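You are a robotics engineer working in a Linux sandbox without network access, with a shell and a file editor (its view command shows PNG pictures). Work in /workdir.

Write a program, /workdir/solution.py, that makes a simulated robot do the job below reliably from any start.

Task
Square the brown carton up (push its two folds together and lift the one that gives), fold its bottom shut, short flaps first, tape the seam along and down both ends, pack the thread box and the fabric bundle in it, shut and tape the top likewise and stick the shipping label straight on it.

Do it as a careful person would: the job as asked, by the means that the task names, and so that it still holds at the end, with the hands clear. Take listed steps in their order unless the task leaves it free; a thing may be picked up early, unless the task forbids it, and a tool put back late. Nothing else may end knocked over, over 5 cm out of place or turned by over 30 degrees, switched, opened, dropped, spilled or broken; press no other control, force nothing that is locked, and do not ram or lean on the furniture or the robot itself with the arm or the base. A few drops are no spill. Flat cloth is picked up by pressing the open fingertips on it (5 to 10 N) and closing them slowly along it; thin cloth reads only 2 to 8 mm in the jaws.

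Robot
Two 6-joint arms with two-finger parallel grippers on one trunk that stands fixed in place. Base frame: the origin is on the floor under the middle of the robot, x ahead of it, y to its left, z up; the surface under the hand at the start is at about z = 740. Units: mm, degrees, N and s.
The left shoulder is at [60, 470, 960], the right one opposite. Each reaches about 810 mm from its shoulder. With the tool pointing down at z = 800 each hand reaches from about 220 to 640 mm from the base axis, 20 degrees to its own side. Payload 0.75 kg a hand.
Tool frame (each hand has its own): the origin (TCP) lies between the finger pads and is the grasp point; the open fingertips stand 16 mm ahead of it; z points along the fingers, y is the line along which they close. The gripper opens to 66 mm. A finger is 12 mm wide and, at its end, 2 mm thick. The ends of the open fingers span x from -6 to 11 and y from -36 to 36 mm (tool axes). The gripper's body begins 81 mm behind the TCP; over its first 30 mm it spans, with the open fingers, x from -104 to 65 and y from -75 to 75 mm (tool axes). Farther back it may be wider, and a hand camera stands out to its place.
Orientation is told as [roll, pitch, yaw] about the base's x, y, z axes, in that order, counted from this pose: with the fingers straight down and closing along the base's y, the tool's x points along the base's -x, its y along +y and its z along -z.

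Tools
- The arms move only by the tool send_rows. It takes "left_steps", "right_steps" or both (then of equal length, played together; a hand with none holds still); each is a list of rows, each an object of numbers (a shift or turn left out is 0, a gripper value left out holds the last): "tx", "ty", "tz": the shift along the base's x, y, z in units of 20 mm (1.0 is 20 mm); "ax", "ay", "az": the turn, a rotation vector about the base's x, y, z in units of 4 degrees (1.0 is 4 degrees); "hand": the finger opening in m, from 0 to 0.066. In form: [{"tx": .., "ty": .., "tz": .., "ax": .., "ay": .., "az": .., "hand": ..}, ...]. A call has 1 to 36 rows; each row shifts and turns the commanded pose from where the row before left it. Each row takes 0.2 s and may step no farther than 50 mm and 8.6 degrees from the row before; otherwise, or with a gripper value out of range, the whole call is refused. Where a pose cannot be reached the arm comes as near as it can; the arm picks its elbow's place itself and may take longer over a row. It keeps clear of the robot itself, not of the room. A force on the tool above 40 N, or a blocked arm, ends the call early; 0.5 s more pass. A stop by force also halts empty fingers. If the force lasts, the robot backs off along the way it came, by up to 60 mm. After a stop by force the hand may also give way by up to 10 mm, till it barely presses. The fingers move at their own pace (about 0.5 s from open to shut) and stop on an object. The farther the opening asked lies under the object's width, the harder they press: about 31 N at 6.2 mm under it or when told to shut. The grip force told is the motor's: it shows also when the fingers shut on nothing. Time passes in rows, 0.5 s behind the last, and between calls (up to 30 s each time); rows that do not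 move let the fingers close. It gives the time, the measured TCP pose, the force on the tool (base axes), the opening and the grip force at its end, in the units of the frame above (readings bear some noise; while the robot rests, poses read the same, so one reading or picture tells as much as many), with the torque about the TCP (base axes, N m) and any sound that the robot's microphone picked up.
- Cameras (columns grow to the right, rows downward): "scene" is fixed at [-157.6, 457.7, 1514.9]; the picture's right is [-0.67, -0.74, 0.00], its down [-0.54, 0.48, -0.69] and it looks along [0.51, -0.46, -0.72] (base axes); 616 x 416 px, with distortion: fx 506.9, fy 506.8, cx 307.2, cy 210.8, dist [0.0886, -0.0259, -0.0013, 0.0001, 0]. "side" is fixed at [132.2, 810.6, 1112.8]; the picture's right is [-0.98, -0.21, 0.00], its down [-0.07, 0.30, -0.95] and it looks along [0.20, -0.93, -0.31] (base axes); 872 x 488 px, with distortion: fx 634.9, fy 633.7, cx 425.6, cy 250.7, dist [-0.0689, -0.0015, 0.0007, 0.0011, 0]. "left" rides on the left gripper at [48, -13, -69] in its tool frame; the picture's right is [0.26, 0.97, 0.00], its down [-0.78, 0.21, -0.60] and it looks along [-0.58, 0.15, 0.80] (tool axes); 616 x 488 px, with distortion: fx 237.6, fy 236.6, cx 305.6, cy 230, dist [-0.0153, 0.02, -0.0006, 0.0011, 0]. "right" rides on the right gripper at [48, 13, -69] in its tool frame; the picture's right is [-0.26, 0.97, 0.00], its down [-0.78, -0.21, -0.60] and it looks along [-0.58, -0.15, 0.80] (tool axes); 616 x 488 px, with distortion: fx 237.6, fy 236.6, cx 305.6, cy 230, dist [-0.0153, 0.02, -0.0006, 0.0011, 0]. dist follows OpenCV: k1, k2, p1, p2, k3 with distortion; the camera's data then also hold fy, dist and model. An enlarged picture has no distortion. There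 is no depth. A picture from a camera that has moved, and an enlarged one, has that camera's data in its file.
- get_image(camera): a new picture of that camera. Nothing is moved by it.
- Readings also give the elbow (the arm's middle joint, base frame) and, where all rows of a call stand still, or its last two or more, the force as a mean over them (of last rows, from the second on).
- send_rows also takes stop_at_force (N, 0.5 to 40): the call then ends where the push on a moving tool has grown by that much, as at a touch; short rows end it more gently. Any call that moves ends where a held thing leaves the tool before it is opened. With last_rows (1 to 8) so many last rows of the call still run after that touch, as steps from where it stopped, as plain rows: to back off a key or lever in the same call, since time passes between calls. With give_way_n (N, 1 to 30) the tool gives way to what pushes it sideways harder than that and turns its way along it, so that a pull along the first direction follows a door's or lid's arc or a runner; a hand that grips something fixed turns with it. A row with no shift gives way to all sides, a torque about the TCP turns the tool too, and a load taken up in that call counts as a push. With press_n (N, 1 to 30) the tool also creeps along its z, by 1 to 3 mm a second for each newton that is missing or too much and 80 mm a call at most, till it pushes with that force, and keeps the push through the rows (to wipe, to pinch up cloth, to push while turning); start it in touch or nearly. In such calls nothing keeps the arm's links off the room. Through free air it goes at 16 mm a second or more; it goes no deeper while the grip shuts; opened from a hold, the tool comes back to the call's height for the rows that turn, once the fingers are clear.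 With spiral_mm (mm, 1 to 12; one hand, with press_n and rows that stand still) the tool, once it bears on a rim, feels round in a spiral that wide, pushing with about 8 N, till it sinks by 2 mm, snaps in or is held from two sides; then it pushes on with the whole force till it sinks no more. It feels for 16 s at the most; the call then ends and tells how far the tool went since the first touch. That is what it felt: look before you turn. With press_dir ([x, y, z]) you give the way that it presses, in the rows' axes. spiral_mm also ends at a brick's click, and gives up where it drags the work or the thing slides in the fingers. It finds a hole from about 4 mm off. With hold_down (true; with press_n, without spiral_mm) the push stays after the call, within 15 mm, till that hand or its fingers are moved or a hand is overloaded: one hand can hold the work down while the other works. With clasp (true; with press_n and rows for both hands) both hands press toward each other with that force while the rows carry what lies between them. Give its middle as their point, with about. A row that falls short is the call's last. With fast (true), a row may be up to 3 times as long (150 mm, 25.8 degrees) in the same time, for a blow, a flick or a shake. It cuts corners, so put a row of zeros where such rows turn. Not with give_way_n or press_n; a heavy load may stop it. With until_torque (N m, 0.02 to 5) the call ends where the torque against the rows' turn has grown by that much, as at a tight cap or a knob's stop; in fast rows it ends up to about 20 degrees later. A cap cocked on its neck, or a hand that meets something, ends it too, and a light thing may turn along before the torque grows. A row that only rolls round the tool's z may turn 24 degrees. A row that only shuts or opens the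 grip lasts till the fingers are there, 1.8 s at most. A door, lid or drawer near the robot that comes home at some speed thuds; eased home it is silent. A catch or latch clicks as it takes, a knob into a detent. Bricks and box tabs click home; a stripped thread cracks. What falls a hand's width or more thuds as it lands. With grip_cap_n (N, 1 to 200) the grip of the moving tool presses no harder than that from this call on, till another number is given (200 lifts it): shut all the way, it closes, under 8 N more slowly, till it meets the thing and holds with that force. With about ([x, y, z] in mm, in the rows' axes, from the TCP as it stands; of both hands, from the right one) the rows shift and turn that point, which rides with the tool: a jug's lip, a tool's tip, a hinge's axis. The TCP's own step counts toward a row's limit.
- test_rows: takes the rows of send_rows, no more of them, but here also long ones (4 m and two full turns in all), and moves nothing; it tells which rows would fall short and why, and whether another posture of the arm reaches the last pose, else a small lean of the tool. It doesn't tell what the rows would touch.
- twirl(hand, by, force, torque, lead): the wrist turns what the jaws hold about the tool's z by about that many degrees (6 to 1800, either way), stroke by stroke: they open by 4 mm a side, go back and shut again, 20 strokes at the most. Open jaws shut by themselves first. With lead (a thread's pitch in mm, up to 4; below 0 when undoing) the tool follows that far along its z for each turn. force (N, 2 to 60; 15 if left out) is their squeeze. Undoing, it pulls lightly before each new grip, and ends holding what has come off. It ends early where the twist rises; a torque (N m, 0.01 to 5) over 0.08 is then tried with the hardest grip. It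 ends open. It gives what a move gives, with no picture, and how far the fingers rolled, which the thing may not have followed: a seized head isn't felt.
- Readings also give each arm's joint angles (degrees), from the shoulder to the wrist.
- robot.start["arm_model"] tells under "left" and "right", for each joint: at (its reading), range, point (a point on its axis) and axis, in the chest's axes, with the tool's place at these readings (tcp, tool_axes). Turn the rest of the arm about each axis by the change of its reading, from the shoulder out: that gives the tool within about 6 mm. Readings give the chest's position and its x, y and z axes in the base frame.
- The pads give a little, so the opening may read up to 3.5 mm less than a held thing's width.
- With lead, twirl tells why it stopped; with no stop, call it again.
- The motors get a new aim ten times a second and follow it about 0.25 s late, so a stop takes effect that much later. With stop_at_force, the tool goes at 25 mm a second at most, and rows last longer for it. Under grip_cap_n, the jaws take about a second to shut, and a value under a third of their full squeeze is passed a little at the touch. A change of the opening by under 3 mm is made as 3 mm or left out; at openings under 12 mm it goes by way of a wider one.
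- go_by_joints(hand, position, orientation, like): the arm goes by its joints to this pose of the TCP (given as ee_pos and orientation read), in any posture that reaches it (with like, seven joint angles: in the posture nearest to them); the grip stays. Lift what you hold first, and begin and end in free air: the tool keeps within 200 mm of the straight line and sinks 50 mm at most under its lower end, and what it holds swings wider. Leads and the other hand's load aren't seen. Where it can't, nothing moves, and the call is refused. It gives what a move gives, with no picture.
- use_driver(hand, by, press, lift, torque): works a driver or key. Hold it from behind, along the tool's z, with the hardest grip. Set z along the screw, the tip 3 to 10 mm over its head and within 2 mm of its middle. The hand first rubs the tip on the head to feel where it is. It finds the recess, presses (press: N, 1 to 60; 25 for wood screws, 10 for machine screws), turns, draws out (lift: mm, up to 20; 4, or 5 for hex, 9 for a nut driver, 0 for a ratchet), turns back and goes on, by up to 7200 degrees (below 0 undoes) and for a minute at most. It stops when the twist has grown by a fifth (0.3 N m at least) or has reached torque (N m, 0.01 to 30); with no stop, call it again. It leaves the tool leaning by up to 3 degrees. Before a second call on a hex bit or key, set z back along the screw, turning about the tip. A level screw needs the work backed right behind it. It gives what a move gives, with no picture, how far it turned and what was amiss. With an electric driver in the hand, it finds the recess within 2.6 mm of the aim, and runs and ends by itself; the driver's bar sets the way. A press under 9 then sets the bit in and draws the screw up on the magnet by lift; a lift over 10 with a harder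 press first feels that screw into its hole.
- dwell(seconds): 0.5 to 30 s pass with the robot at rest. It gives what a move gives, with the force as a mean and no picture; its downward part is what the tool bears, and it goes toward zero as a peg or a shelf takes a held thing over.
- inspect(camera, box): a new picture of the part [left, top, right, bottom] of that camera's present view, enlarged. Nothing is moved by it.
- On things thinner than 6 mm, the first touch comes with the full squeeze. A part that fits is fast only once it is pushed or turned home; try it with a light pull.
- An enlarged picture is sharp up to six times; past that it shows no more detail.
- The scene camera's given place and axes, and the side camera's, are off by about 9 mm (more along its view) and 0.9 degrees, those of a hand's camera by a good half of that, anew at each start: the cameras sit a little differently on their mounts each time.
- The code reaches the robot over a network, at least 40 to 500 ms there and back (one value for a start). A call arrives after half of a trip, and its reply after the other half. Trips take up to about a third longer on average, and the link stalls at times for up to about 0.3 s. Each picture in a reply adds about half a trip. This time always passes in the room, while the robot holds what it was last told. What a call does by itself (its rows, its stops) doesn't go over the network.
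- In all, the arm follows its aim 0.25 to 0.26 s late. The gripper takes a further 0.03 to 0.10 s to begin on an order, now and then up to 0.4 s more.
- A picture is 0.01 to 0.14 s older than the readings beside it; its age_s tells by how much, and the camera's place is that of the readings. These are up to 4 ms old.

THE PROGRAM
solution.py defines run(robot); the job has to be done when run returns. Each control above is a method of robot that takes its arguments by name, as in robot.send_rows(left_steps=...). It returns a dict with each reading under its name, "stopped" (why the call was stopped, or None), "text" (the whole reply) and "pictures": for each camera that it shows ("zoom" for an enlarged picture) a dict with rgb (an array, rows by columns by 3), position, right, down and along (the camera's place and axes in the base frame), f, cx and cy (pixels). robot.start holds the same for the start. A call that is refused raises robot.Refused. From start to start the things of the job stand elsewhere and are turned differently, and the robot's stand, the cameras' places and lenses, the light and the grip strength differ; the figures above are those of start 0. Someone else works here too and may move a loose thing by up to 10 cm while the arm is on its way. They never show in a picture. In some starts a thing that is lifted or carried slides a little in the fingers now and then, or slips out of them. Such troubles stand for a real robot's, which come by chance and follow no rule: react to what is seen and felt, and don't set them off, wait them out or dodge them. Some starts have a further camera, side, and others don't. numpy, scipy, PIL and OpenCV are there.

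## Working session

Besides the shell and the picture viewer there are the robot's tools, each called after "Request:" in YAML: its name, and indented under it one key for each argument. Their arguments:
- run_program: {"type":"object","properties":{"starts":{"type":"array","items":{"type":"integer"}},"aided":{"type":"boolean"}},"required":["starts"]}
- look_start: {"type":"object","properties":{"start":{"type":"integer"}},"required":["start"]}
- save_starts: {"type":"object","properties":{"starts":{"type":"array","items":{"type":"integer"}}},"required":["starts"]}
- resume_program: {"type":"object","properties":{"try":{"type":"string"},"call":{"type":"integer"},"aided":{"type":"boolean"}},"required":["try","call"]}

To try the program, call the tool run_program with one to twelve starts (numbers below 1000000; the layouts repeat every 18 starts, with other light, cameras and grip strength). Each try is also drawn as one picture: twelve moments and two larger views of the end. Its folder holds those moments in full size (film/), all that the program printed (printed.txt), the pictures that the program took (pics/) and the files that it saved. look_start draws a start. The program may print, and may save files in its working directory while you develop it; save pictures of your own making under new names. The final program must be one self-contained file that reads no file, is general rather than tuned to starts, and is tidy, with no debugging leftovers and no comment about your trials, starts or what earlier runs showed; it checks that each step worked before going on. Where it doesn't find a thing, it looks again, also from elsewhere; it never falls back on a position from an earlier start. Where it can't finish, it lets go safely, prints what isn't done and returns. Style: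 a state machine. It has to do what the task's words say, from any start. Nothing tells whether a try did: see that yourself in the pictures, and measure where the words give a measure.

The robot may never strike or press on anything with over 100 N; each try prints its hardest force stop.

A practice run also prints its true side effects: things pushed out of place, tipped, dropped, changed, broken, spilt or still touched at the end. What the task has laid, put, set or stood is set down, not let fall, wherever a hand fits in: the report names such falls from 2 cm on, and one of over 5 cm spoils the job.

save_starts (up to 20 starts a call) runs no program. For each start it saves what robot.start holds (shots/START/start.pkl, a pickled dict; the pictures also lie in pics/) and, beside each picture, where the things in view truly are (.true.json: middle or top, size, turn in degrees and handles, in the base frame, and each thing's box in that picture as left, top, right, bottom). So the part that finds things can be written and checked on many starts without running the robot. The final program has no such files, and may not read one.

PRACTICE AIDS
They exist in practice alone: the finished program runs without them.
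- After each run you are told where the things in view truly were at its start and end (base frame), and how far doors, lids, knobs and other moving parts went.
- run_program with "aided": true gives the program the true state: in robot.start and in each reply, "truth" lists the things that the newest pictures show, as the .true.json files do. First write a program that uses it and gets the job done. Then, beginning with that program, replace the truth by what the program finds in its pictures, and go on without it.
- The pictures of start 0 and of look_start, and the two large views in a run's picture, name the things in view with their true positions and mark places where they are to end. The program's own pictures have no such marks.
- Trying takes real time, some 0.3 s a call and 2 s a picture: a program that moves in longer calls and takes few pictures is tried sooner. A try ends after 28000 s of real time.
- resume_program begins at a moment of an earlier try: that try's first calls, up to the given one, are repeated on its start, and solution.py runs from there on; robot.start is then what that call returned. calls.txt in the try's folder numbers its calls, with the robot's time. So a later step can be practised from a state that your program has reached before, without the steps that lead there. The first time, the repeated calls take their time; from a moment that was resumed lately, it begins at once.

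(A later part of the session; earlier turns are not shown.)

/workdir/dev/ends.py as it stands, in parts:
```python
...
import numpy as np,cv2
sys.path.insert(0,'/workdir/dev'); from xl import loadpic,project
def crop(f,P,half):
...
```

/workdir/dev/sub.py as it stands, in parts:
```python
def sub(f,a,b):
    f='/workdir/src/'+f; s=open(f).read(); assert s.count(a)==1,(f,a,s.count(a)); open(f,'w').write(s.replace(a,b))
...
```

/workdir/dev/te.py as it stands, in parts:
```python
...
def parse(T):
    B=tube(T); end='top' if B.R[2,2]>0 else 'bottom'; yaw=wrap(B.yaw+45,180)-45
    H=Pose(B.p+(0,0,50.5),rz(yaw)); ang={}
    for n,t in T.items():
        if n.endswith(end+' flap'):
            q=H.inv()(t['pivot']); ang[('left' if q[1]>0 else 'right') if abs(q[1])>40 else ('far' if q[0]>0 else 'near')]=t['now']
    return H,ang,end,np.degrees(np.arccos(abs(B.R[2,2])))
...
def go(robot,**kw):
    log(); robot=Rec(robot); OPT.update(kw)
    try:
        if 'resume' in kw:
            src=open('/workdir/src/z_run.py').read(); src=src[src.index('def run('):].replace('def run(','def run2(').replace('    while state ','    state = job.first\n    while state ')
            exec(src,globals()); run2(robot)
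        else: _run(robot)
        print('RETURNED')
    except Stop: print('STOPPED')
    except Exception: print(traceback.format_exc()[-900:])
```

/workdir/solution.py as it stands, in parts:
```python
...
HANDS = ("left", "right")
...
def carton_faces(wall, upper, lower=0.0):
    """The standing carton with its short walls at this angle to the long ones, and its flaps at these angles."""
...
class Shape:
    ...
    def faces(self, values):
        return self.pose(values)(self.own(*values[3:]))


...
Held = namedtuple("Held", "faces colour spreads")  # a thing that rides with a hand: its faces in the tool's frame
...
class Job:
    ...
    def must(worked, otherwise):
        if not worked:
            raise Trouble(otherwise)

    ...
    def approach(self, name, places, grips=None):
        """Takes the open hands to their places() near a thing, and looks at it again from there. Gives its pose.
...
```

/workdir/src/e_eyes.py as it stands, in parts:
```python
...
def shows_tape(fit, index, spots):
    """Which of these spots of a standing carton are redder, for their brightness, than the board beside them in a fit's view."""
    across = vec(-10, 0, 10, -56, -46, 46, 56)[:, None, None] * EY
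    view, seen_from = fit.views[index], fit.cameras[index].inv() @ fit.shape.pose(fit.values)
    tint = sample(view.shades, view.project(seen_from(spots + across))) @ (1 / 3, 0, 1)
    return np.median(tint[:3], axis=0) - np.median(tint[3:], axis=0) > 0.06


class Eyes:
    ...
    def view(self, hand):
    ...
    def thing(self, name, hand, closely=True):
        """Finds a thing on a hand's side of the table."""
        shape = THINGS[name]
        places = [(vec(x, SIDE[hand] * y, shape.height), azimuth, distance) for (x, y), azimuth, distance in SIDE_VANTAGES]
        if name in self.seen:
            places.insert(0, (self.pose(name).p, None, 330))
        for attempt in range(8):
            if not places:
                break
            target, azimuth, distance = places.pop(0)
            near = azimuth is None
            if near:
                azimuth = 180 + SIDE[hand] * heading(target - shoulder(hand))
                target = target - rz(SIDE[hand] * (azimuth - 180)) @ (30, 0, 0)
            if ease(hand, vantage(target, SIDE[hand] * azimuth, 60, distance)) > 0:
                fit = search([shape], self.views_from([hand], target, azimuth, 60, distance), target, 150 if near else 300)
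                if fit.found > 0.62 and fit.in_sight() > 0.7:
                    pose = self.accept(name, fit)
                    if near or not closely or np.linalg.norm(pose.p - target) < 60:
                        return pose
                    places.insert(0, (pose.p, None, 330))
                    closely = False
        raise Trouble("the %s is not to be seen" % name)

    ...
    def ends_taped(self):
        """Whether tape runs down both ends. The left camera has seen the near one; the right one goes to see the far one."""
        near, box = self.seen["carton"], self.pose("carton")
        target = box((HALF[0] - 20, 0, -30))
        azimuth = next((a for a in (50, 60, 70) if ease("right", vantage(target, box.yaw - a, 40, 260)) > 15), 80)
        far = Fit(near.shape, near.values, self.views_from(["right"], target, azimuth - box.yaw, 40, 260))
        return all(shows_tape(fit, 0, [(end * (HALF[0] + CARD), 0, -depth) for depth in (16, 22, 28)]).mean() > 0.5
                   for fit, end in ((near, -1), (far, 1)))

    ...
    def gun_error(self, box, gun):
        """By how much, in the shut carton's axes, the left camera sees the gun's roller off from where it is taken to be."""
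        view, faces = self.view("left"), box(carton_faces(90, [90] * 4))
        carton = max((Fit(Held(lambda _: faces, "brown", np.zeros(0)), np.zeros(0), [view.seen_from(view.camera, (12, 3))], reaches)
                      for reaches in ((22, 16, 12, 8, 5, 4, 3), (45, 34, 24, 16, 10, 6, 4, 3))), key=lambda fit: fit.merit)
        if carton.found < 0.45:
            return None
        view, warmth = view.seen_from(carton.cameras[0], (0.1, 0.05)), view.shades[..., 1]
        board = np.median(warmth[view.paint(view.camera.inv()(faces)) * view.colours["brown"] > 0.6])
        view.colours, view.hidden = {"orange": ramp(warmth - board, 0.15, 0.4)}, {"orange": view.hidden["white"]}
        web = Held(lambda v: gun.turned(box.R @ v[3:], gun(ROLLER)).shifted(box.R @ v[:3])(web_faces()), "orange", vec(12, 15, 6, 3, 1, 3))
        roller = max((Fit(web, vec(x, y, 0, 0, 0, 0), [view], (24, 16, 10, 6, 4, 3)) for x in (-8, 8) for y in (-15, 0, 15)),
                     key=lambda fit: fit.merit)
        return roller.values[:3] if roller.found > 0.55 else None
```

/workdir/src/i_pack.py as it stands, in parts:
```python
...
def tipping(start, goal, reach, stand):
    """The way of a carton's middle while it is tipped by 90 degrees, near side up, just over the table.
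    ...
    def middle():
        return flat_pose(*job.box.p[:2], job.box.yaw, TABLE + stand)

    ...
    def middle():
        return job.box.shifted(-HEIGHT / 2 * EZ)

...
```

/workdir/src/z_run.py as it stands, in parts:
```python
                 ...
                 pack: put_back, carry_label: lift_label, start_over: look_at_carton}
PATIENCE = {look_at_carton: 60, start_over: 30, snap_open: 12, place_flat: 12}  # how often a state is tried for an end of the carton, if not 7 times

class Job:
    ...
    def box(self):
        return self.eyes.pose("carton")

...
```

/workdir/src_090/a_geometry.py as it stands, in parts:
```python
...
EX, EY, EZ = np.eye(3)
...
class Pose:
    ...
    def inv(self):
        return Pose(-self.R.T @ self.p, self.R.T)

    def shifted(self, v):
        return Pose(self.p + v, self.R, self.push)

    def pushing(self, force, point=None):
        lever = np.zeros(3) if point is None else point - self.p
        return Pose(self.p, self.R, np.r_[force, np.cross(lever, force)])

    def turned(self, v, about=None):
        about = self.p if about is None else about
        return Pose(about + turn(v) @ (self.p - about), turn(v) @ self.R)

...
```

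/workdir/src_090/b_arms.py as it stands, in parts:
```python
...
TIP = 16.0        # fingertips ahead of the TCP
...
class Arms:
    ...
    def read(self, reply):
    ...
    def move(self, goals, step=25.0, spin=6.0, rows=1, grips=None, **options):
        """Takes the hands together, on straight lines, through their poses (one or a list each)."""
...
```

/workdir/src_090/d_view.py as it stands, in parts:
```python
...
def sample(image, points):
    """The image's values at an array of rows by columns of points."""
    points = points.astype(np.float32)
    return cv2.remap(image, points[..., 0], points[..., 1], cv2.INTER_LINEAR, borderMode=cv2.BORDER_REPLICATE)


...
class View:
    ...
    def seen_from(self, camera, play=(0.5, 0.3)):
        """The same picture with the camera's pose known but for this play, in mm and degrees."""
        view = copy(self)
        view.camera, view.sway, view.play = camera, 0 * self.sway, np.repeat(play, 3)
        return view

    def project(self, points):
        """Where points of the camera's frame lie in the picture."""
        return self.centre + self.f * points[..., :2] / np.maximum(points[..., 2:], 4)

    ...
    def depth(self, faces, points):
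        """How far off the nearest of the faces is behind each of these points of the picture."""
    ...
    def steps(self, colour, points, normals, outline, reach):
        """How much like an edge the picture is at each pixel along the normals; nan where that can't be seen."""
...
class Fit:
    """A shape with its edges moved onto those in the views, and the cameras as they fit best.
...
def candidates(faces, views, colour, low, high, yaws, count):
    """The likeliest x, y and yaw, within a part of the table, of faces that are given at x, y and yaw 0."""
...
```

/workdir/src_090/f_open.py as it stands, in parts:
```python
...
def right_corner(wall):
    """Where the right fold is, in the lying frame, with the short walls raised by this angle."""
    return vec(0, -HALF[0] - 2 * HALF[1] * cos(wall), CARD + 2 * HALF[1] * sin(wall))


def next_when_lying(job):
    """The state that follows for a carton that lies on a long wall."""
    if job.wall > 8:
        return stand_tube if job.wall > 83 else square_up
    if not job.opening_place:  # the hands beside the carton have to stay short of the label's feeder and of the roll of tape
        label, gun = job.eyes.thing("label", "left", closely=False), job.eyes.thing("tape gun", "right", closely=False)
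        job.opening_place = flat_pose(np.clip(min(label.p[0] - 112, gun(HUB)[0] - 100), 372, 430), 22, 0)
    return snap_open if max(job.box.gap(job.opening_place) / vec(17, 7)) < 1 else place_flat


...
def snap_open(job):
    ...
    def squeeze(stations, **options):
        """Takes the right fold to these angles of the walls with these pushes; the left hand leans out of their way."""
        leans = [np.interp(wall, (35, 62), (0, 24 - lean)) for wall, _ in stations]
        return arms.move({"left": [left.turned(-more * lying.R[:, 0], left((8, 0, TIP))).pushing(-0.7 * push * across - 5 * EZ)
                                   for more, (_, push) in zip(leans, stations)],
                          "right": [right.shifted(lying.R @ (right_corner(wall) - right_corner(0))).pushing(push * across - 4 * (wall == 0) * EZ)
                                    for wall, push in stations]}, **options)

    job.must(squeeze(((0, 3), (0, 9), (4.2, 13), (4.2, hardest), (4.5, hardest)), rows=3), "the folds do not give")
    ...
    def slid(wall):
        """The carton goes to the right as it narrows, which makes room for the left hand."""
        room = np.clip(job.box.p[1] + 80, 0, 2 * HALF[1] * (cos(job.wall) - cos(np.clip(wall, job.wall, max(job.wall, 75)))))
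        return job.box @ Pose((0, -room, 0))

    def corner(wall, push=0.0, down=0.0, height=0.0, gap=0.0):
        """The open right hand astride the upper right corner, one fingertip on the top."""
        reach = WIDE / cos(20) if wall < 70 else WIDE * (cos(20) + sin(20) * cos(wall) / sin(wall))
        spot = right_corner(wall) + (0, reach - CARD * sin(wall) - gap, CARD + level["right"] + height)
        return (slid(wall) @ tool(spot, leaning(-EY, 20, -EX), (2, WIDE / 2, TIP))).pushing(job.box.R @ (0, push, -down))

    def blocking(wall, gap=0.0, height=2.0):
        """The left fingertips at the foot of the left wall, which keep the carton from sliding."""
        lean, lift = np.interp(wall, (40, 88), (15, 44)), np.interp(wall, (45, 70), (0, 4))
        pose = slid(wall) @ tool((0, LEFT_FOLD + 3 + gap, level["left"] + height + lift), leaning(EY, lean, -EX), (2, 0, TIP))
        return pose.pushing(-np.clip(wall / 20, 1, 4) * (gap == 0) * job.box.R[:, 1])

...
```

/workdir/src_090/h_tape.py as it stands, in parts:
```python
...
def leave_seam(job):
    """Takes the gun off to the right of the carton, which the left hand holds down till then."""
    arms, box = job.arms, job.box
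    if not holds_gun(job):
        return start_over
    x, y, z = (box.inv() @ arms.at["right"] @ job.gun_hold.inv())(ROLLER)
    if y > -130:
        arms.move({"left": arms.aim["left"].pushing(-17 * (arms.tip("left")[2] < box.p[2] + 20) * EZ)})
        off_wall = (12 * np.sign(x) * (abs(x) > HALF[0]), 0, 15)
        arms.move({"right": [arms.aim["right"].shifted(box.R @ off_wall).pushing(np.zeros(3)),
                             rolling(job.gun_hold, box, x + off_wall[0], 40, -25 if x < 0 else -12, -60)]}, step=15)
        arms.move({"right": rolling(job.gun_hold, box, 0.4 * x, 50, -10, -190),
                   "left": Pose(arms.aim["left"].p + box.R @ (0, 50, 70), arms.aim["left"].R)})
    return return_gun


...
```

```bash
cd /workdir && cat src/d_view.py; awk 'length>120' src/*.py | grep -v 'job.note' | wc -l
```

```text
# ---------------------------------------------------------------- fitting faces to pictures

BLUR = 0.7  # pixels by which a thing's colour ends short of its outline


def ramp(values, low, high):
    return np.clip((values - low) / (high - low), 0, 1)


def sample(image, points):
    """The image's values at an array of rows by columns of points."""
    points = points.astype(np.float32)
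    return cv2.remap(image, points[..., 0], points[..., 1], cv2.INTER_LINEAR, borderMode=cv2.BORDER_REPLICATE)


def mount_of(hand):
    """Where a hand's camera is meant to sit, in the tool's frame."""
    side = SIDE[hand]
    return Pose((47.8, -13.4 * side, -68.5), axes((-0.577, 0.155 * side, 0.802), x=vec(0.259 * side, 0.966, 0)))


class Calibration:
    """What the pictures have told of each arm's errors, in degrees: six of its joints and three of its camera."""

    def __init__(self):
        blocks = []
        for hand in HANDS:
            q = inverse(hand, Pose((380, 150 * SIDE[hand], 850), DOWN))
            shifts = np.array([forward(hand, q + e[:6]).p - forward(hand, q).p for e in np.eye(9)]) / 5
            blocks.append(np.linalg.inv(np.diag(vec(1.3, 0.9, 0.8, 2.8, 1.5, 2.6, 0.4, 0.4, 0.4) ** -2) + shifts @ shifts.T))
        self.errors, self.prior = np.zeros(18), block_diag(*blocks)
        self.root = np.linalg.cholesky(self.prior)  # of the errors' covariance
        self.seats = {hand: [] for hand in HANDS}   # the camera's places as the fingertips have shown them

    def of(self, hand, change=0.0):
        return (self.errors + change).reshape(2, 9)[HANDS.index(hand)]

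    def mount(self, hand, change=0.0):
        seat = np.median(self.seats[hand], axis=0) if self.seats[hand] else mount_of(hand).p
        return Pose(seat, mount_of(hand).R).turned(self.of(hand, change)[6:], vec(0, 0, TIP))

    def camera(self, hand, read, q):
        """The camera's pose for these readings, and how it sways with what is not known yet."""
        here, *others = [read @ skew(hand, q, self.of(hand, change)[:6]) @ self.mount(hand, change)
                         for change in np.vstack([np.zeros(18), 0.01 * self.root.T])]
        return here, 100 * np.array([np.r_[off.p, turn_of(off.R)] for off in (here.inv() @ other for other in others)]).T

    def learn(self, change, covariance):
        self.errors = self.errors + self.root @ change
        self.root = np.linalg.cholesky(self.root @ covariance @ self.root.T + 0.003 * self.prior)


class View:
    """A hand camera's picture without its distortion, told apart by colours."""

    def __init__(self, picture, hand, opening, joints, calibration):
        self.f, self.centre = picture["f"], vec(picture["cx"], picture["cy"])
        lens = np.array([[self.f, 0, self.centre[0]], [0, self.f, self.centre[1]], [0, 0, 1]])
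        given = lens * [[1, 1, 1], [1, picture.get("fy", self.f) / self.f, 1], [1, 1, 1]]
        rgb = cv2.undistort(np.array(picture["rgb"]), given, np.array(picture.get("dist", np.zeros(5)), float), None, lens)
        self.size = vec(rgb.shape[1], rgb.shape[0])
        read = Pose(picture["position"], axes(picture["along"], x=vec(*picture["right"]))) @ mount_of(hand).inv()
        self.camera, self.sway = calibration.camera(hand, read, joints)
        self.mount, self.play = calibration.mount(hand), np.repeat((2.0, 0.45), 3)
        red, green, blue = np.moveaxis(np.log(cv2.GaussianBlur(rgb.astype(np.float32), (0, 0), 0.7) + 8), 2, 0)
        light, warmth, redness = (red + green + blue) / 3, red - blue, red - green
        grey = (np.abs(warmth) < 0.3) & (np.abs(redness) < 0.2) & (light > 4.4)
        if grey.mean() > 0.03:
            warmth, redness = warmth - np.median(warmth[grey]), redness - np.median(redness[grey])
        self.shades = np.dstack([light, warmth, redness])
        self.colours = {"brown": ramp(warmth, 0.28, 0.55) * ramp(redness, 0.85, 0.65), "red": ramp(redness, 0.55, 0.85),
                        "teal": ramp(redness, -0.2, -0.45), "white": ramp(light, 4.4, 5.3) * ramp(np.abs(warmth), 0.6, 0.4),
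                        "black": ramp(light, 4.55, 4.15) * ramp(np.abs(warmth), 0.6, 0.35)}
        fingers = cv2.dilate(self.paint(self.mount.inv()(finger_faces(opening, 62))), np.ones((9, 9), np.uint8)) > 0
        robot = (fingers | (self.colours["black"] > 0.6)).astype(np.float32)
        self.hidden = {**dict.fromkeys(self.colours, robot), "white": fingers.astype(np.float32), "black": 0 * robot}
        self.rgb = rgb

    def seen_from(self, camera, play=(0.5, 0.3)):
        """The same picture with the camera's pose known but for this play, in mm and degrees."""
        view = copy(self)
        view.camera, view.sway, view.play = camera, 0 * self.sway, np.repeat(play, 3)
        return view

    def project(self, points):
        """Where points of the camera's frame lie in the picture."""
        return self.centre + self.f * points[..., :2] / np.maximum(points[..., 2:], 4)

    def paint(self, faces):
        mask = np.zeros(self.size[::-1].astype(int), np.uint8)
        for face in self.project(faces):
            cv2.fillConvexPoly(mask, np.round(face * 16).astype(np.int32), 1, shift=4)
        return mask

    def depth(self, faces, points):
        """How far off the nearest of the faces is behind each of these points of the picture."""
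        rays = np.column_stack([(points - self.centre) / self.f, np.ones(len(points))])
        normals = np.cross(faces[:, 1] - faces[:, 0], faces[:, 2] - faces[:, 1])
        offsets = np.sum(normals * faces[:, 0], axis=1)
        sides = np.cross(faces, np.roll(faces, -1, axis=1)) * np.sign(offsets)[:, None, None]
        slopes = normals @ rays.T
        inside = (sides @ rays.T >= 0).all(axis=1) & (slopes != 0)
        return np.where(inside, offsets[:, None] / np.where(inside, slopes, 1), np.inf).min(axis=0)

    def edges(self, faces):
        """Points on the visible edges: their shares of the corners, places, normals, and whether they are outline."""
        corners = faces.reshape(-1, 3)
        index = np.arange(len(corners)).reshape(faces.shape[:2])
        a, b = index.ravel(), np.roll(index, -1, axis=1).ravel()
        length = np.linalg.norm(self.project(corners[a]) - self.project(corners[b]), axis=1)
        counts = np.ceil(np.minimum(length / 7, 60)).astype(int)
        a, b = np.repeat(a, counts), np.repeat(b, counts)
        share = np.concatenate([(np.arange(n) + 0.5) / max(n, 1) for n in counts])[:, None]
        spots = corners[a] + share * (corners[b] - corners[a])
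        points = self.project(spots)
        normals = (self.project(spots + 1e-3 * (corners[b] - corners[a])) - points) @ [[0, -1], [1, 0]]
        normals /= np.linalg.norm(normals, axis=1, keepdims=True) + 1e-12
        here, before, behind = self.depth(faces, np.vstack([points, points + 2.5 * normals, points - 2.5 * normals])).reshape(3, -1)
        before, behind = np.isfinite(before), np.isfinite(behind)
        keep = (spots[:, 2] > 25) & (here > spots[:, 2] - 3) & (before | behind) & (np.abs(points - self.size / 2) < self.size / 2 - 9).all(axis=1)
        normals[before] *= -1
        return (a[keep], b[keep], share[keep]), points[keep], normals[keep], (before != behind)[keep]

    def outline(self, faces):
        """Points on the faces' outline, in the camera's frame, and their normals in the picture."""
        (a, b, share), _, normals, outline = self.edges(faces)
        corners = faces.reshape(-1, 3)
        return (corners[a] + share * (corners[b] - corners[a]))[outline], normals[outline]

    def steps(self, colour, points, normals, outline, reach):
        """How much like an edge the picture is at each pixel along the normals; nan where that can't be seen."""
        spots = points[:, None] + (np.arange(-reach - 2, reach + 3) - BLUR * outline[:, None])[..., None] * normals[:, None]
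        like, shades, hidden = (sample(image, spots) for image in (self.colours[colour], self.shades, self.hidden[colour]))

        def drop(v):
            return (v[:, :-4] + 1.5 * v[:, 1:-3] - 1.5 * v[:, 3:-1] - v[:, 4:]) / 2.5

        contrast = np.minimum(np.linalg.norm(drop(shades), axis=2), 0.7)
        steps = np.where(outline[:, None], np.minimum(drop(like) + 0.5 * contrast, 3 * drop(like)),
                         1.5 * (colour != "black") * contrast * np.maximum(like[:, :-4], like[:, 4:]))
        return np.where(hidden[:, :-4] + hidden[:, 2:-2] + hidden[:, 4:] > 0.3, np.nan, steps)

    def match(self, faces, colour):
        """How well faces in the camera's frame explain the picture: the evidence, and the outline's points found and sought."""
        _, points, normals, outline = self.edges(faces)
        if not len(points):
            return 0.0, 0, 0
        steps = self.steps(colour, points, normals, outline, 1).max(axis=1)
        seen = np.isfinite(steps)
        area = ((2 * self.colours[colour] - 1) * (1 - self.hidden[colour]))[self.paint(faces) > 0].sum()
        return area / 80 + np.sum(np.minimum(steps[seen], 0.7) - 0.14), np.sum(steps[seen & outline] > 0.25), np.sum(seen & outline)


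class Fit:
    """A shape with its edges moved onto those in the views, and the cameras as they fit best.

    An edge is looked for within each of the reaches in turn. The more trust, the less the given values change.
    """

    def __init__(self, shape, values, views, reaches=(22, 16, 12, 8, 5, 4, 3), after=None, trust=1.0):
        self.shape, self.views, self.spreads = shape, views, shape.spreads / trust
        count, plays = len(values), block_diag(*(np.diag(view.play) for view in views))
        sways = [np.hstack([view.sway, play]) for view, play in zip(views, np.split(plays, len(views)))]
        self.change = np.r_[np.zeros(count), after.change[count:] if after else np.zeros(sways[0].shape[1])]
        self.covariance = np.eye(len(self.change))
        for reach in (*reaches, None):
            self.values = values + self.change[:count] * self.spreads
            offs = [sway @ self.change[count:] for sway in sways]
            self.cameras = [view.camera @ Pose(off[:3], turn(off[3:])) for view, off in zip(views, offs)]
            if reach:
                self.improve(sways, reach)
        evidence, self.found, self.sought = self.judge(self.values)
        self.merit = evidence * self.found

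    def improve(self, sways, reach):
        count = len(self.values)
        trials = np.array([self.shape.faces(self.values + step * self.spreads) for step in 1e-3 * np.eye(count + 1, count, -1)])
        slopes, misses, weights = [np.zeros((0, len(self.change)))], [[]], [[]]
        for view, camera, sway in zip(self.views, self.cameras, sways):
            local = camera.inv()(trials)
            local = np.vstack([local, [Pose(e[:3], turn(e[3:])).inv()(local[0]) for e in 1e-3 * np.eye(6)]])
            (a, b, share), points, normals, outline = view.edges(local[0])
            if not len(points):
                continue
            steps = np.nan_to_num(view.steps(self.shape.colour, points, normals, outline, reach + 1))
            inner = steps[:, 1:-1]
            peaks = np.where((inner >= steps[:, :-2]) & (inner >= steps[:, 2:]), inner, 0)
            best = np.argmax(np.minimum(peaks, 0.6) * (1 - 0.6 * np.abs(np.arange(-reach, reach + 1)) / reach), axis=1)
            rows = np.arange(len(best))
            before, peak, behind = (steps[rows, best + i] for i in range(3))
            corners = local.reshape(len(local), -1, 3)
            spots = view.project(corners[1:, a] + share * (corners[1:, b] - corners[1:, a]))
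            moved = 1e3 * np.sum((spots - points) * normals, axis=2).T
            slopes.append(np.hstack([moved[:, :count], moved[:, count:] @ sway]))
            misses.append(best - reach + np.clip(0.5 * (before - behind) / np.minimum(before - 2 * peak + behind, -1e-3), -0.5, 0.5))
            weights.append(ramp(peaks[rows, best], 0.1, 0.4) * np.where(outline, 0.12, 0.05 if reach < 10 else 0.01))
        slopes, misses, weights, step = np.vstack(slopes), np.concatenate(misses), np.concatenate(weights), 0 * self.change
        for scale in (reach, reach / 2, reach / 3, reach / 4):
            weighted = slopes.T * weights / (1 + ((misses - slopes @ step) / scale) ** 2)
            self.covariance = np.linalg.inv(weighted @ slopes + np.eye(len(step)))
            step = self.covariance @ (weighted @ misses - self.change)
        self.change = self.change + step

    def judge(self, values):
        """The evidence for these values in all views, and which share is found of how many points of the outline."""
        faces = self.shape.faces(values)
        evidence, found, sought = np.sum([view.match(camera.inv()(faces), self.shape.colour)
                                          for view, camera in zip(self.views, self.cameras)], axis=0)
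        return evidence, found / (sought + 5), sought

    def in_sight(self):
        """Which share of the corners is in the picture and clear of the fingers, in the best view."""
        corners = self.shape.faces(self.values)[:, :4].reshape(1, -1, 3)
        return max(1 - sample(np.pad(view.hidden["white"], 1, constant_values=1), 1 + view.project(camera.inv()(corners))).mean()
                   for view, camera in zip(self.views, self.cameras))

    def refined(self):
        """Tries each of the shape's hinges at all its angles, and fits again."""
        values = self.values
        for index, angles in self.shape.ranges.items():
            trials = [values] + [np.r_[values[:index], angle, values[index + 1:]] for angle in angles]
            values = max(trials, key=lambda trial: self.judge(trial)[0])
        return max(self, Fit(self.shape, values, self.views, (12, 8, 5, 4, 3), self), key=lambda fit: fit.merit)


def candidates(faces, views, colour, low, high, yaws, count):
    """The likeliest x, y and yaw, within a part of the table, of faces that are given at x, y and yaw 0."""
    middles = faces.mean(axis=1, keepdims=True)
    inner = (middles + 0.75 * (faces[:, ::faces.shape[1] // 4] - middles)).reshape(-1, 3)
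    places = np.array([(x, y, 0) for x in np.arange(low[0], high[0], 10) for y in np.arange(low[1], high[1], 10)])
    scores = np.zeros((len(yaws), len(places)))
    for view in views:
        hidden = view.hidden[colour]
        like = np.pad(view.colours[colour] * (1 - hidden) + 0.35 * hidden, 1, constant_values=0.35)
        shifts = (places - places.mean(axis=0)) @ view.camera.R
        for score, yaw in zip(scores, yaws):
            seen_from = view.camera.inv() @ Pose(places.mean(axis=0), rz(yaw))
            spots, normals = view.outline(seen_from(faces))
            some = slice(None, None, 1 + len(spots) // 40)
            spots, outward = spots[some], np.pad(normals[some], ((0, 0), (0, 1)))
            for sign, points in ((0.4, seen_from(inner)), (0.6, spots - 7 * outward), (-1, spots + 9 * outward)):
                if len(points):
                    score += sign * sample(like, 1 + view.project(shifts[:, None] + points)).mean(axis=1)
    found = []
    for _ in range(count):
        k, i = np.unravel_index(scores.argmax(), scores.shape)
        found.append(vec(*places[i, :2], yaws[k]))
        scores[np.ix_(np.abs(wrap(yaws - yaws[k])) < 25, np.linalg.norm(places - places[i], axis=1) < 40)] = -9
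    return found


def vantage(target, azimuth, elevation, distance):
    """The tool pose from which a hand's camera sees the target just over the fingertips."""
    back = rz(azimuth) @ (cos(elevation), 0, sin(elevation))
    R = axes(-back, x=rz(azimuth) @ (sin(elevation), 0, -cos(elevation))) @ ry(17)
    return Pose(target + distance * back - R @ (48, 0, -69), R)
66
```

```bash
cd /workdir && cp -r src src_096 && cat > dev/wrap.py <<'EOF'
"""rewraps lines over LIMIT in src/*.py at the shallowest comma, 'for' or operator inside brackets"""
import glob,ast,io,tokenize
LIMIT=125
for f in sorted(glob.glob('/workdir/src/*.py')):
    src=open(f).read(); before=ast.dump(ast.parse(src)); skip=set()
    while True:
        L=src.split('\n'); k=next((i for i,l in enumerate(L) if len(l)>LIMIT and 'job.note' not in l and l not in skip),None)
        if k is None: break
        stack=[]; opts=[]; prev=None
        for t in tokenize.generate_tokens(io.StringIO(src).readline):
            if t.start[0]==k+1 and stack and prev and prev.start[0]==k+1 and t.type!=tokenize.COMMENT and t.string not in ')]}' and t.string.strip():
                kind=0 if t.string in('for','if') else 1 if prev.string==',' else 2 if t.string in('+','-','&','and','or') and prev.string not in '(,[=' else None
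                if kind is not None and prev.end[1]<=LIMIT and stack[-1]+len(L[k])-t.start[1]<=LIMIT: opts.append((len(stack),kind,abs(t.start[1]-95),t.start[1],stack[-1]))
            if t.type==tokenize.OP and t.string in '([{': stack.append(t.end[1])
            if t.type==tokenize.OP and t.string in ')]}': stack.pop()
            prev=t
        if not opts: print('BY HAND',f,k+1,L[k]); skip.add(L[k]); continue
        *_,col,ind=min(opts); L[k:k+1]=[L[k][:col].rstrip(),' '*ind+L[k][col:]]; print('\n'.join(L[k:k+2])); src='\n'.join(L)
    assert ast.dump(ast.parse(src))==before; open(f,'w').write(src)
EOF
python3 - <<'EOF'
import sys; sys.path.insert(0,'/workdir/dev')
from sub import sub
sub('h_tape.py',"x, y, z = (box.inv()","x, y, _ = (box.inv()")
sub('e_eyes.py',"for attempt in range(8):\n            if not places","for _ in range(8):\n            if not places")
sub('z_run.py',"PATIENCE = {look_at_carton: 60, start_over: 30, snap_open: 12, place_flat: 12}  # how often a state is tried for an end of the carton, if not 7 times","# How often a state is tried for an end of the carton, if not 7 times.\nPATIENCE = {look_at_carton: 60, start_over: 30, snap_open: 12, place_flat: 12}")
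sub('d_view.py',"""        keep = (spots[:, 2] > 25) & (here > spots[:, 2] - 3) & (before | behind) & (np.abs(points - self.size / 2) < self.size / 2 - 9).all(axis=1)
""","""        in_picture = (np.abs(points - self.size / 2) < self.size / 2 - 9).all(axis=1)
        keep = in_picture & (spots[:, 2] > 25) & (here > spots[:, 2] - 3) & (before | behind)
""")
sub('d_view.py',"""        here, before, behind = self.depth(faces, np.vstack([points, points + 2.5 * normals, points - 2.5 * normals])).reshape(3, -1)
""","""        probes = np.vstack([points, points + 2.5 * normals, points - 2.5 * normals])
        here, before, behind = self.depth(faces, probes).reshape(3, -1)
""")
sub('d_view.py',"""            misses.append(best - reach + np.clip(0.5 * (before - behind) / np.minimum(before - 2 * peak + behind, -1e-3), -0.5, 0.5))
""","""            between_pixels = 0.5 * (before - behind) / np.minimum(before - 2 * peak + behind, -1e-3)
            misses.append(best - reach + np.clip(between_pixels, -0.5, 0.5))
""")
sub('d_view.py',"the evidence, and the outline's points found and sought.","the evidence, and outline points found and sought.")
sub('d_view.py',"How well faces in the camera's frame explain the picture:","How well faces in the camera's frame match the picture:")
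sub('e_eyes.py',"Which of these spots of a standing carton are redder, for their brightness, than the board beside them in a fit's view.","Which spots of a standing carton are redder, for their brightness, than the board beside them in a fit's view.")
sub('e_eyes.py',"The left camera has seen the near one; the right one goes to see the far one.","The left camera has seen the near one; the right goes to see the far.")
sub('e_eyes.py',"By how much, in the shut carton's axes, the left camera sees the gun's roller off from where it is taken to be.","By how much, in the shut carton's axes, the left camera sees the gun's roller off its supposed place.")
sub('f_open.py',"    if not job.opening_place:  # the hands beside the carton have to stay short of the label's feeder and of the roll of tape","    if not job.opening_place:  # the hands beside the carton have to stay short of the label's feeder and the roll of tape")
sub('f_open.py',"""        return arms.move({"left": [left.turned(-more * lying.R[:, 0], left((8, 0, TIP))).pushing(-0.7 * push * across - 5 * EZ)
                                   for more, (_, push) in zip(leans, stations)],
                          "right": [right.shifted(lying.R @ (right_corner(wall) - right_corner(0))).pushing(push * across - 4 * (wall == 0) * EZ)
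                                    for wall, push in stations]}, **options)
""","""        holding = [left.turned(-more * lying.R[:, 0], left((8, 0, TIP))).pushing(-0.7 * push * across - 5 * EZ)
                   for more, (_, push) in zip(leans, stations)]
        lifting = [right.shifted(lying.R @ (right_corner(wall) - right_corner(0)))
                   .pushing(push * across - 4 * (wall == 0) * EZ) for wall, push in stations]
        return arms.move({"left": holding, "right": lifting}, **options)
""")
EOF
python3 dev/wrap.py
```

```text
        return area / 80 + np.sum(np.minimum(steps[seen], 0.7)
                                  - 0.14), np.sum(steps[seen & outline] > 0.25), np.sum(seen & outline)
        trials = np.array([self.shape.faces(self.values + step * self.spreads)
                           for step in 1e-3 * np.eye(count + 1, count, -1)])
        return max(1 - sample(np.pad(view.hidden["white"], 1, constant_values=1),
                              1 + view.project(camera.inv()(corners))).mean()
SIDE_VANTAGES = (((410, 330), 175, 470), ((580, 340), 170, 430), ((330, 300), 150, 400),
                 ((500, 200), 140, 420), ((520, 450), 195, 420))
            places = candidates(shape.faces(np.r_[0, 0, 0, usual]), views, shape.colour,
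                                middle[:2] - reach, middle[:2] + reach,
        self.arms.travel({h: vantage(target, SIDE[h] * azimuth, elevation, distance) for h in hands},
                         dict.fromkeys(hands, WIDE))
        fit = max((Fit(last.shape, last.values, views, reaches, trust=2.5)
                   for reaches in ((12, 8, 5, 4, 3), (34, 24, 16, 10, 6, 4, 3))),
        carton = max((Fit(Held(lambda _: faces, "brown", np.zeros(0)), np.zeros(0),
                          [view.seen_from(view.camera, (12, 3))], reaches)
        web = Held(lambda v: gun.turned(box.R @ v[3:], gun(ROLLER)).shifted(box.R @ v[:3])(web_faces()),
                   "orange", vec(12, 15, 6, 3, 1, 3))
    job.must(arms.move({h: [finger(h, lying), finger(h, lying, push=5)] for h in HANDS}, step=9),
             "met something over the carton")
        pose = slid(wall) @ tool((0, LEFT_FOLD + 3 + gap, level["left"] + height + lift),
                                 leaning(EY, lean, -EX), (2, 0, TIP))
    lying = job.approach("carton",
                         lambda: {"left": blocking(job.wall, 14, 30), "right": corner(job.wall, height=26, gap=20)},
    job.must(arms.move({"left": [blocking(a) for a in walls],
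                        "right": [corner(a, np.interp(a, (20, 60), (1, 3)), 0, 9) for a in walls]},
    job.must(arms.move({"left": [blocking(90, 14, 14), blocking(90, 30, 50),
                                 blocking(40, 90, 170).shifted(slid(90).p - slid(40).p)]},
        return {h: goal.shifted(-5 * EZ) @ long_flap_pinch(h, splay[h] + share * out)
                for h, out in (("left", -40), ("right", -56))}
    box = job.approach("carton", lambda: {h: job.box @ outside[h].shifted((0, 40 * SIDE[h], 55)) for h in HANDS},
                       dict.fromkeys(HANDS, 0))
    job.must(arms.move({"left": [edge(a).shifted(-5 * EZ) for a in np.linspace(first, 55, 12)]}, step=6),
             "the left flap jams")
    way = [box @ right_flap_push(a, np.interp(a, (55, 85), (-25, 55))).shifted(-2 * EZ)
           for a in np.linspace(angles["right"], 85, 14)]
    job.must(arms.move({h: [astride(h, pose, push=8) for pose in way] for h in HANDS}, step=10, spin=3),
             "could not carry the carton")
        left = [self.holding.pushing(self.holding.push[:3] - 0.6 * along * (abs(along) > 2) * box.R[:, 0])
                for *_, along, _ in stations]
    job.must(arms.move({h: [pose @ holds[h] for pose in tipping(lying, goal, reach, stand)] for h in HANDS},
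                       step=14, spin=4),
    first = {h: easiest(h, [middle()], [slanted(h, s) for s in slants])
             for h, slants in (("left", (28, 20, 36)), ("right", (10, 3, -4, 18)))}
        strokes += [label_finger(label, *spot)
                    for spot in ((0, y / 3, 14), (0, y / 3, 0, 6), (x / 4, y, 0, 6), (x, y, 0, 6), (x, y, 14))]
```

```bash
cd /workdir && python3 - <<'EOF'
import sys; sys.path.insert(0,'/workdir/dev')
from sub import sub
sub('d_view.py',"""        return area / 80 + np.sum(np.minimum(steps[seen], 0.7)
                                  - 0.14), np.sum(steps[seen & outline] > 0.25), np.sum(seen & outline)
""","""        evidence = area / 80 + np.sum(np.minimum(steps[seen], 0.7) - 0.14)
        return evidence, np.sum(steps[seen & outline] > 0.25), np.sum(seen & outline)
""")
sub('d_view.py',"""        return max(1 - sample(np.pad(view.hidden["white"], 1, constant_values=1),
                              1 + view.project(camera.inv()(corners))).mean()
                   for view, camera in zip(self.views, self.cameras))
""","""        hidden = [sample(np.pad(view.hidden["white"], 1, constant_values=1), 1 + view.project(camera.inv()(corners)))
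                  for view, camera in zip(self.views, self.cameras)]
        return 1 - min(map(np.mean, hidden))
""")
sub('e_eyes.py',"""            places = candidates(shape.faces(np.r_[0, 0, 0, usual]), views, shape.colour,
                                middle[:2] - reach, middle[:2] + reach,
                                yaws, shape.period // 180 + 1 if usual else 8)
""","""            faces, count = shape.faces(np.r_[0, 0, 0, usual]), shape.period // 180 + 1 if usual else 8
            places = candidates(faces, views, shape.colour, middle[:2] - reach, middle[:2] + reach, yaws, count)
""")
sub('e_eyes.py',"""        view, faces = self.view("left"), box(carton_faces(90, [90] * 4))
        carton = max((Fit(Held(lambda _: faces, "brown", np.zeros(0)), np.zeros(0),
                          [view.seen_from(view.camera, (12, 3))], reaches)
""","""        view, faces = self.view("left"), box(carton_faces(90, [90] * 4))
        shut = Held(lambda _: faces, "brown", np.zeros(0))
        carton = max((Fit(shut, np.zeros(0), [view.seen_from(view.camera, (12, 3))], reaches)
""")
sub('f_open.py',"""    lying = job.approach("carton",
                         lambda: {"left": blocking(job.wall, 14, 30), "right": corner(job.wall, height=26, gap=20)},
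                         {"left": 0})
""","""    lying = job.approach("carton", lambda: {"left": blocking(job.wall, 14, 30),
                                            "right": corner(job.wall, height=26, gap=20)}, {"left": 0})
""")
sub('f_open.py',"""    job.must(arms.move({"left": [blocking(a) for a in walls],
                        "right": [corner(a, np.interp(a, (20, 60), (1, 3)), 0, 9) for a in walls]},
                       step=12, spin=4), "the walls do not rise")
""","""    rising = [corner(a, np.interp(a, (20, 60), (1, 3)), 0, 9) for a in walls]
    job.must(arms.move({"left": [blocking(a) for a in walls], "right": rising}, step=12, spin=4), "the walls do not rise")
""")
sub('f_open.py',"""    job.must(arms.move({"left": [blocking(90, 14, 14), blocking(90, 30, 50),
                                 blocking(40, 90, 170).shifted(slid(90).p - slid(40).p)]},
                       step=16), "the left hand is caught")
""","""    away = [blocking(90, 14, 14), blocking(90, 30, 50), blocking(40, 90, 170).shifted(slid(90).p - slid(40).p)]
    job.must(arms.move({"left": away}, step=16), "the left hand is caught")
""")
sub('i_pack.py',"""    job.must(arms.move({h: [pose @ holds[h] for pose in tipping(lying, goal, reach, stand)] for h in HANDS},
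                       step=14, spin=4),
             "could not stand the carton up")
""","""    way = tipping(lying, goal, reach, stand)
    job.must(arms.move({h: [pose @ holds[h] for pose in way] for h in HANDS}, step=14, spin=4),
             "could not stand the carton up")
""")
EOF
python3 dev/build.py && python3 dev/lint.py && timeout 500 python3 dev/t4.py q | tail -5; grep -n '#' solution.py | grep -v -- '-----' | cut -c1-170
```

```text
2071 lines; longest 125
never read: ['_', '__call__', '__init__', '__matmul__', 'run', 'score']
candidates unused {'score'}
undefined: ['trouble']
long: []
lift_label -> carry_label t 1 ease {'l': (30, '^')}
carry_label -> lay_label t 4 ease {'r': (41, '^'), 'l': (31, '^')}
lay_label -> look_at_carton t 19 ease {'l': (30, '^'), 'r': (30, 'label laid')}
wipe_label -> look_at_carton t 30 ease {'l': (20, '^'), 'r': (23, '^')}
None []
21:DOWN = np.diag([-1.0, 1.0, -1.0])  # tool axes with the fingers straight down
143:TIP = 16.0        # fingertips ahead of the TCP
144:WIDE = 66.0       # widest opening
148:STIFFNESS = vec(145, 210, 430, 55, 60, 22)  # N m per radian
155:BALL = 37.0           # the radius of these balls, which fill the hand
156:CLUTTER = TABLE + 80  # all that lies about is lower than this
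315:        self.obstacle = Pose(), np.zeros(3)  # the carton: its place on the table, and how far it reaches from there
467:CARD = 3.5                      # thickness of the carton's board
468:HALF = vec(105, 75)             # half the inner length and width
469:HEIGHT = 101.0                  # of the walls
471:# A standing carton's frame has its origin level with the upper hinges, x along the seam and away from the robot.
472:# Each upper flap: its turn about z, the hinge's distance and height, half its length.
482:# The tape gun's frame has its origin in its middle, x along the handle to the nose and z up as it lies.
485:HUB = vec(36, 9.5, 26)  # the top of the roll's red middle
486:GUN_PITCH = 54.5  # by which it tips in the hand as it is lifted
488:NOSE_DOWN = np.array([[0, 1.0, 0], [0, 0, -1], [-1, 0, 0]])  # its axes, upright over the seam, in the carton's frame
490:LABEL = vec(114, 76)  # its frame has its origin in its middle and x from the end that stands out of the feeder
493:# What a camera is to find is given as flat, convex faces: an array of faces by corners by coordinates.
594:Held = namedtuple("Held", "faces colour spreads")  # a thing that rides with a hand: its faces in the tool's frame
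599:BLUR = 0.7  # pixels by which a thing's colour ends short of its outline
628:        self.root = np.linalg.cholesky(self.prior)  # of the errors' covariance
629:        self.seats = {hand: [] for hand in HANDS}   # the camera's places as the fingertips have shown them
862:MIDDLE = vec(410, -15, 830)  # of the space in front of the robot
863:CARTON_VANTAGES = ((138, 55, 430), (160, 62, 430), (110, 50, 410), (150, 42, 420))  # azimuth, elevation, distance
893:        self.seen = {}  # the newest fit of each thing
1046:LEFT_FOLD = HALF[0] + 2.0  # the flat carton's edges, in its lying frame
1048:# A push opens the carton only if the fingertips' edges meet the folds level with the creases.
1049:SQUEEZES = ((16, 20, 18), (17, 16, 22), (15, 25, 24))  # the left hand's lean, the right one's roll, the push
1061:    if not job.opening_place:  # the hands beside the carton have to stay short of the label's feeder and the roll of tape
1129:    level = dict.fromkeys(HANDS, 0.0)  # how much higher than seen each hand has felt its support
1379:SEAM_END = HALF[0] + CARD + ROLLER_RADIUS  # the roller's middle, as it touches an end wall
1380:FAR_LEG, NEAR_LEG = 44.0, 38.0             # so far the roller is told down each end; at the near one it overshoots
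1478:        self.nearest = self.box.inv()(job.arms.tip("left"))[0] + 40  # that the roller may come to the left fingertips
1595:        roller.go((-end + 10, 16, -60, 0, 0), step=12)  # it has climbed back onto the top
1839:        self.hold = tool((self.DEPTH - self.span / 2) * self.inward, R)  # in the label's frame
1986:# The state that follows a trouble in a state, if not start_over: what a hand holds is first set down.
1990:# How often a state is tried for an end of the carton, if not 7 times.
```

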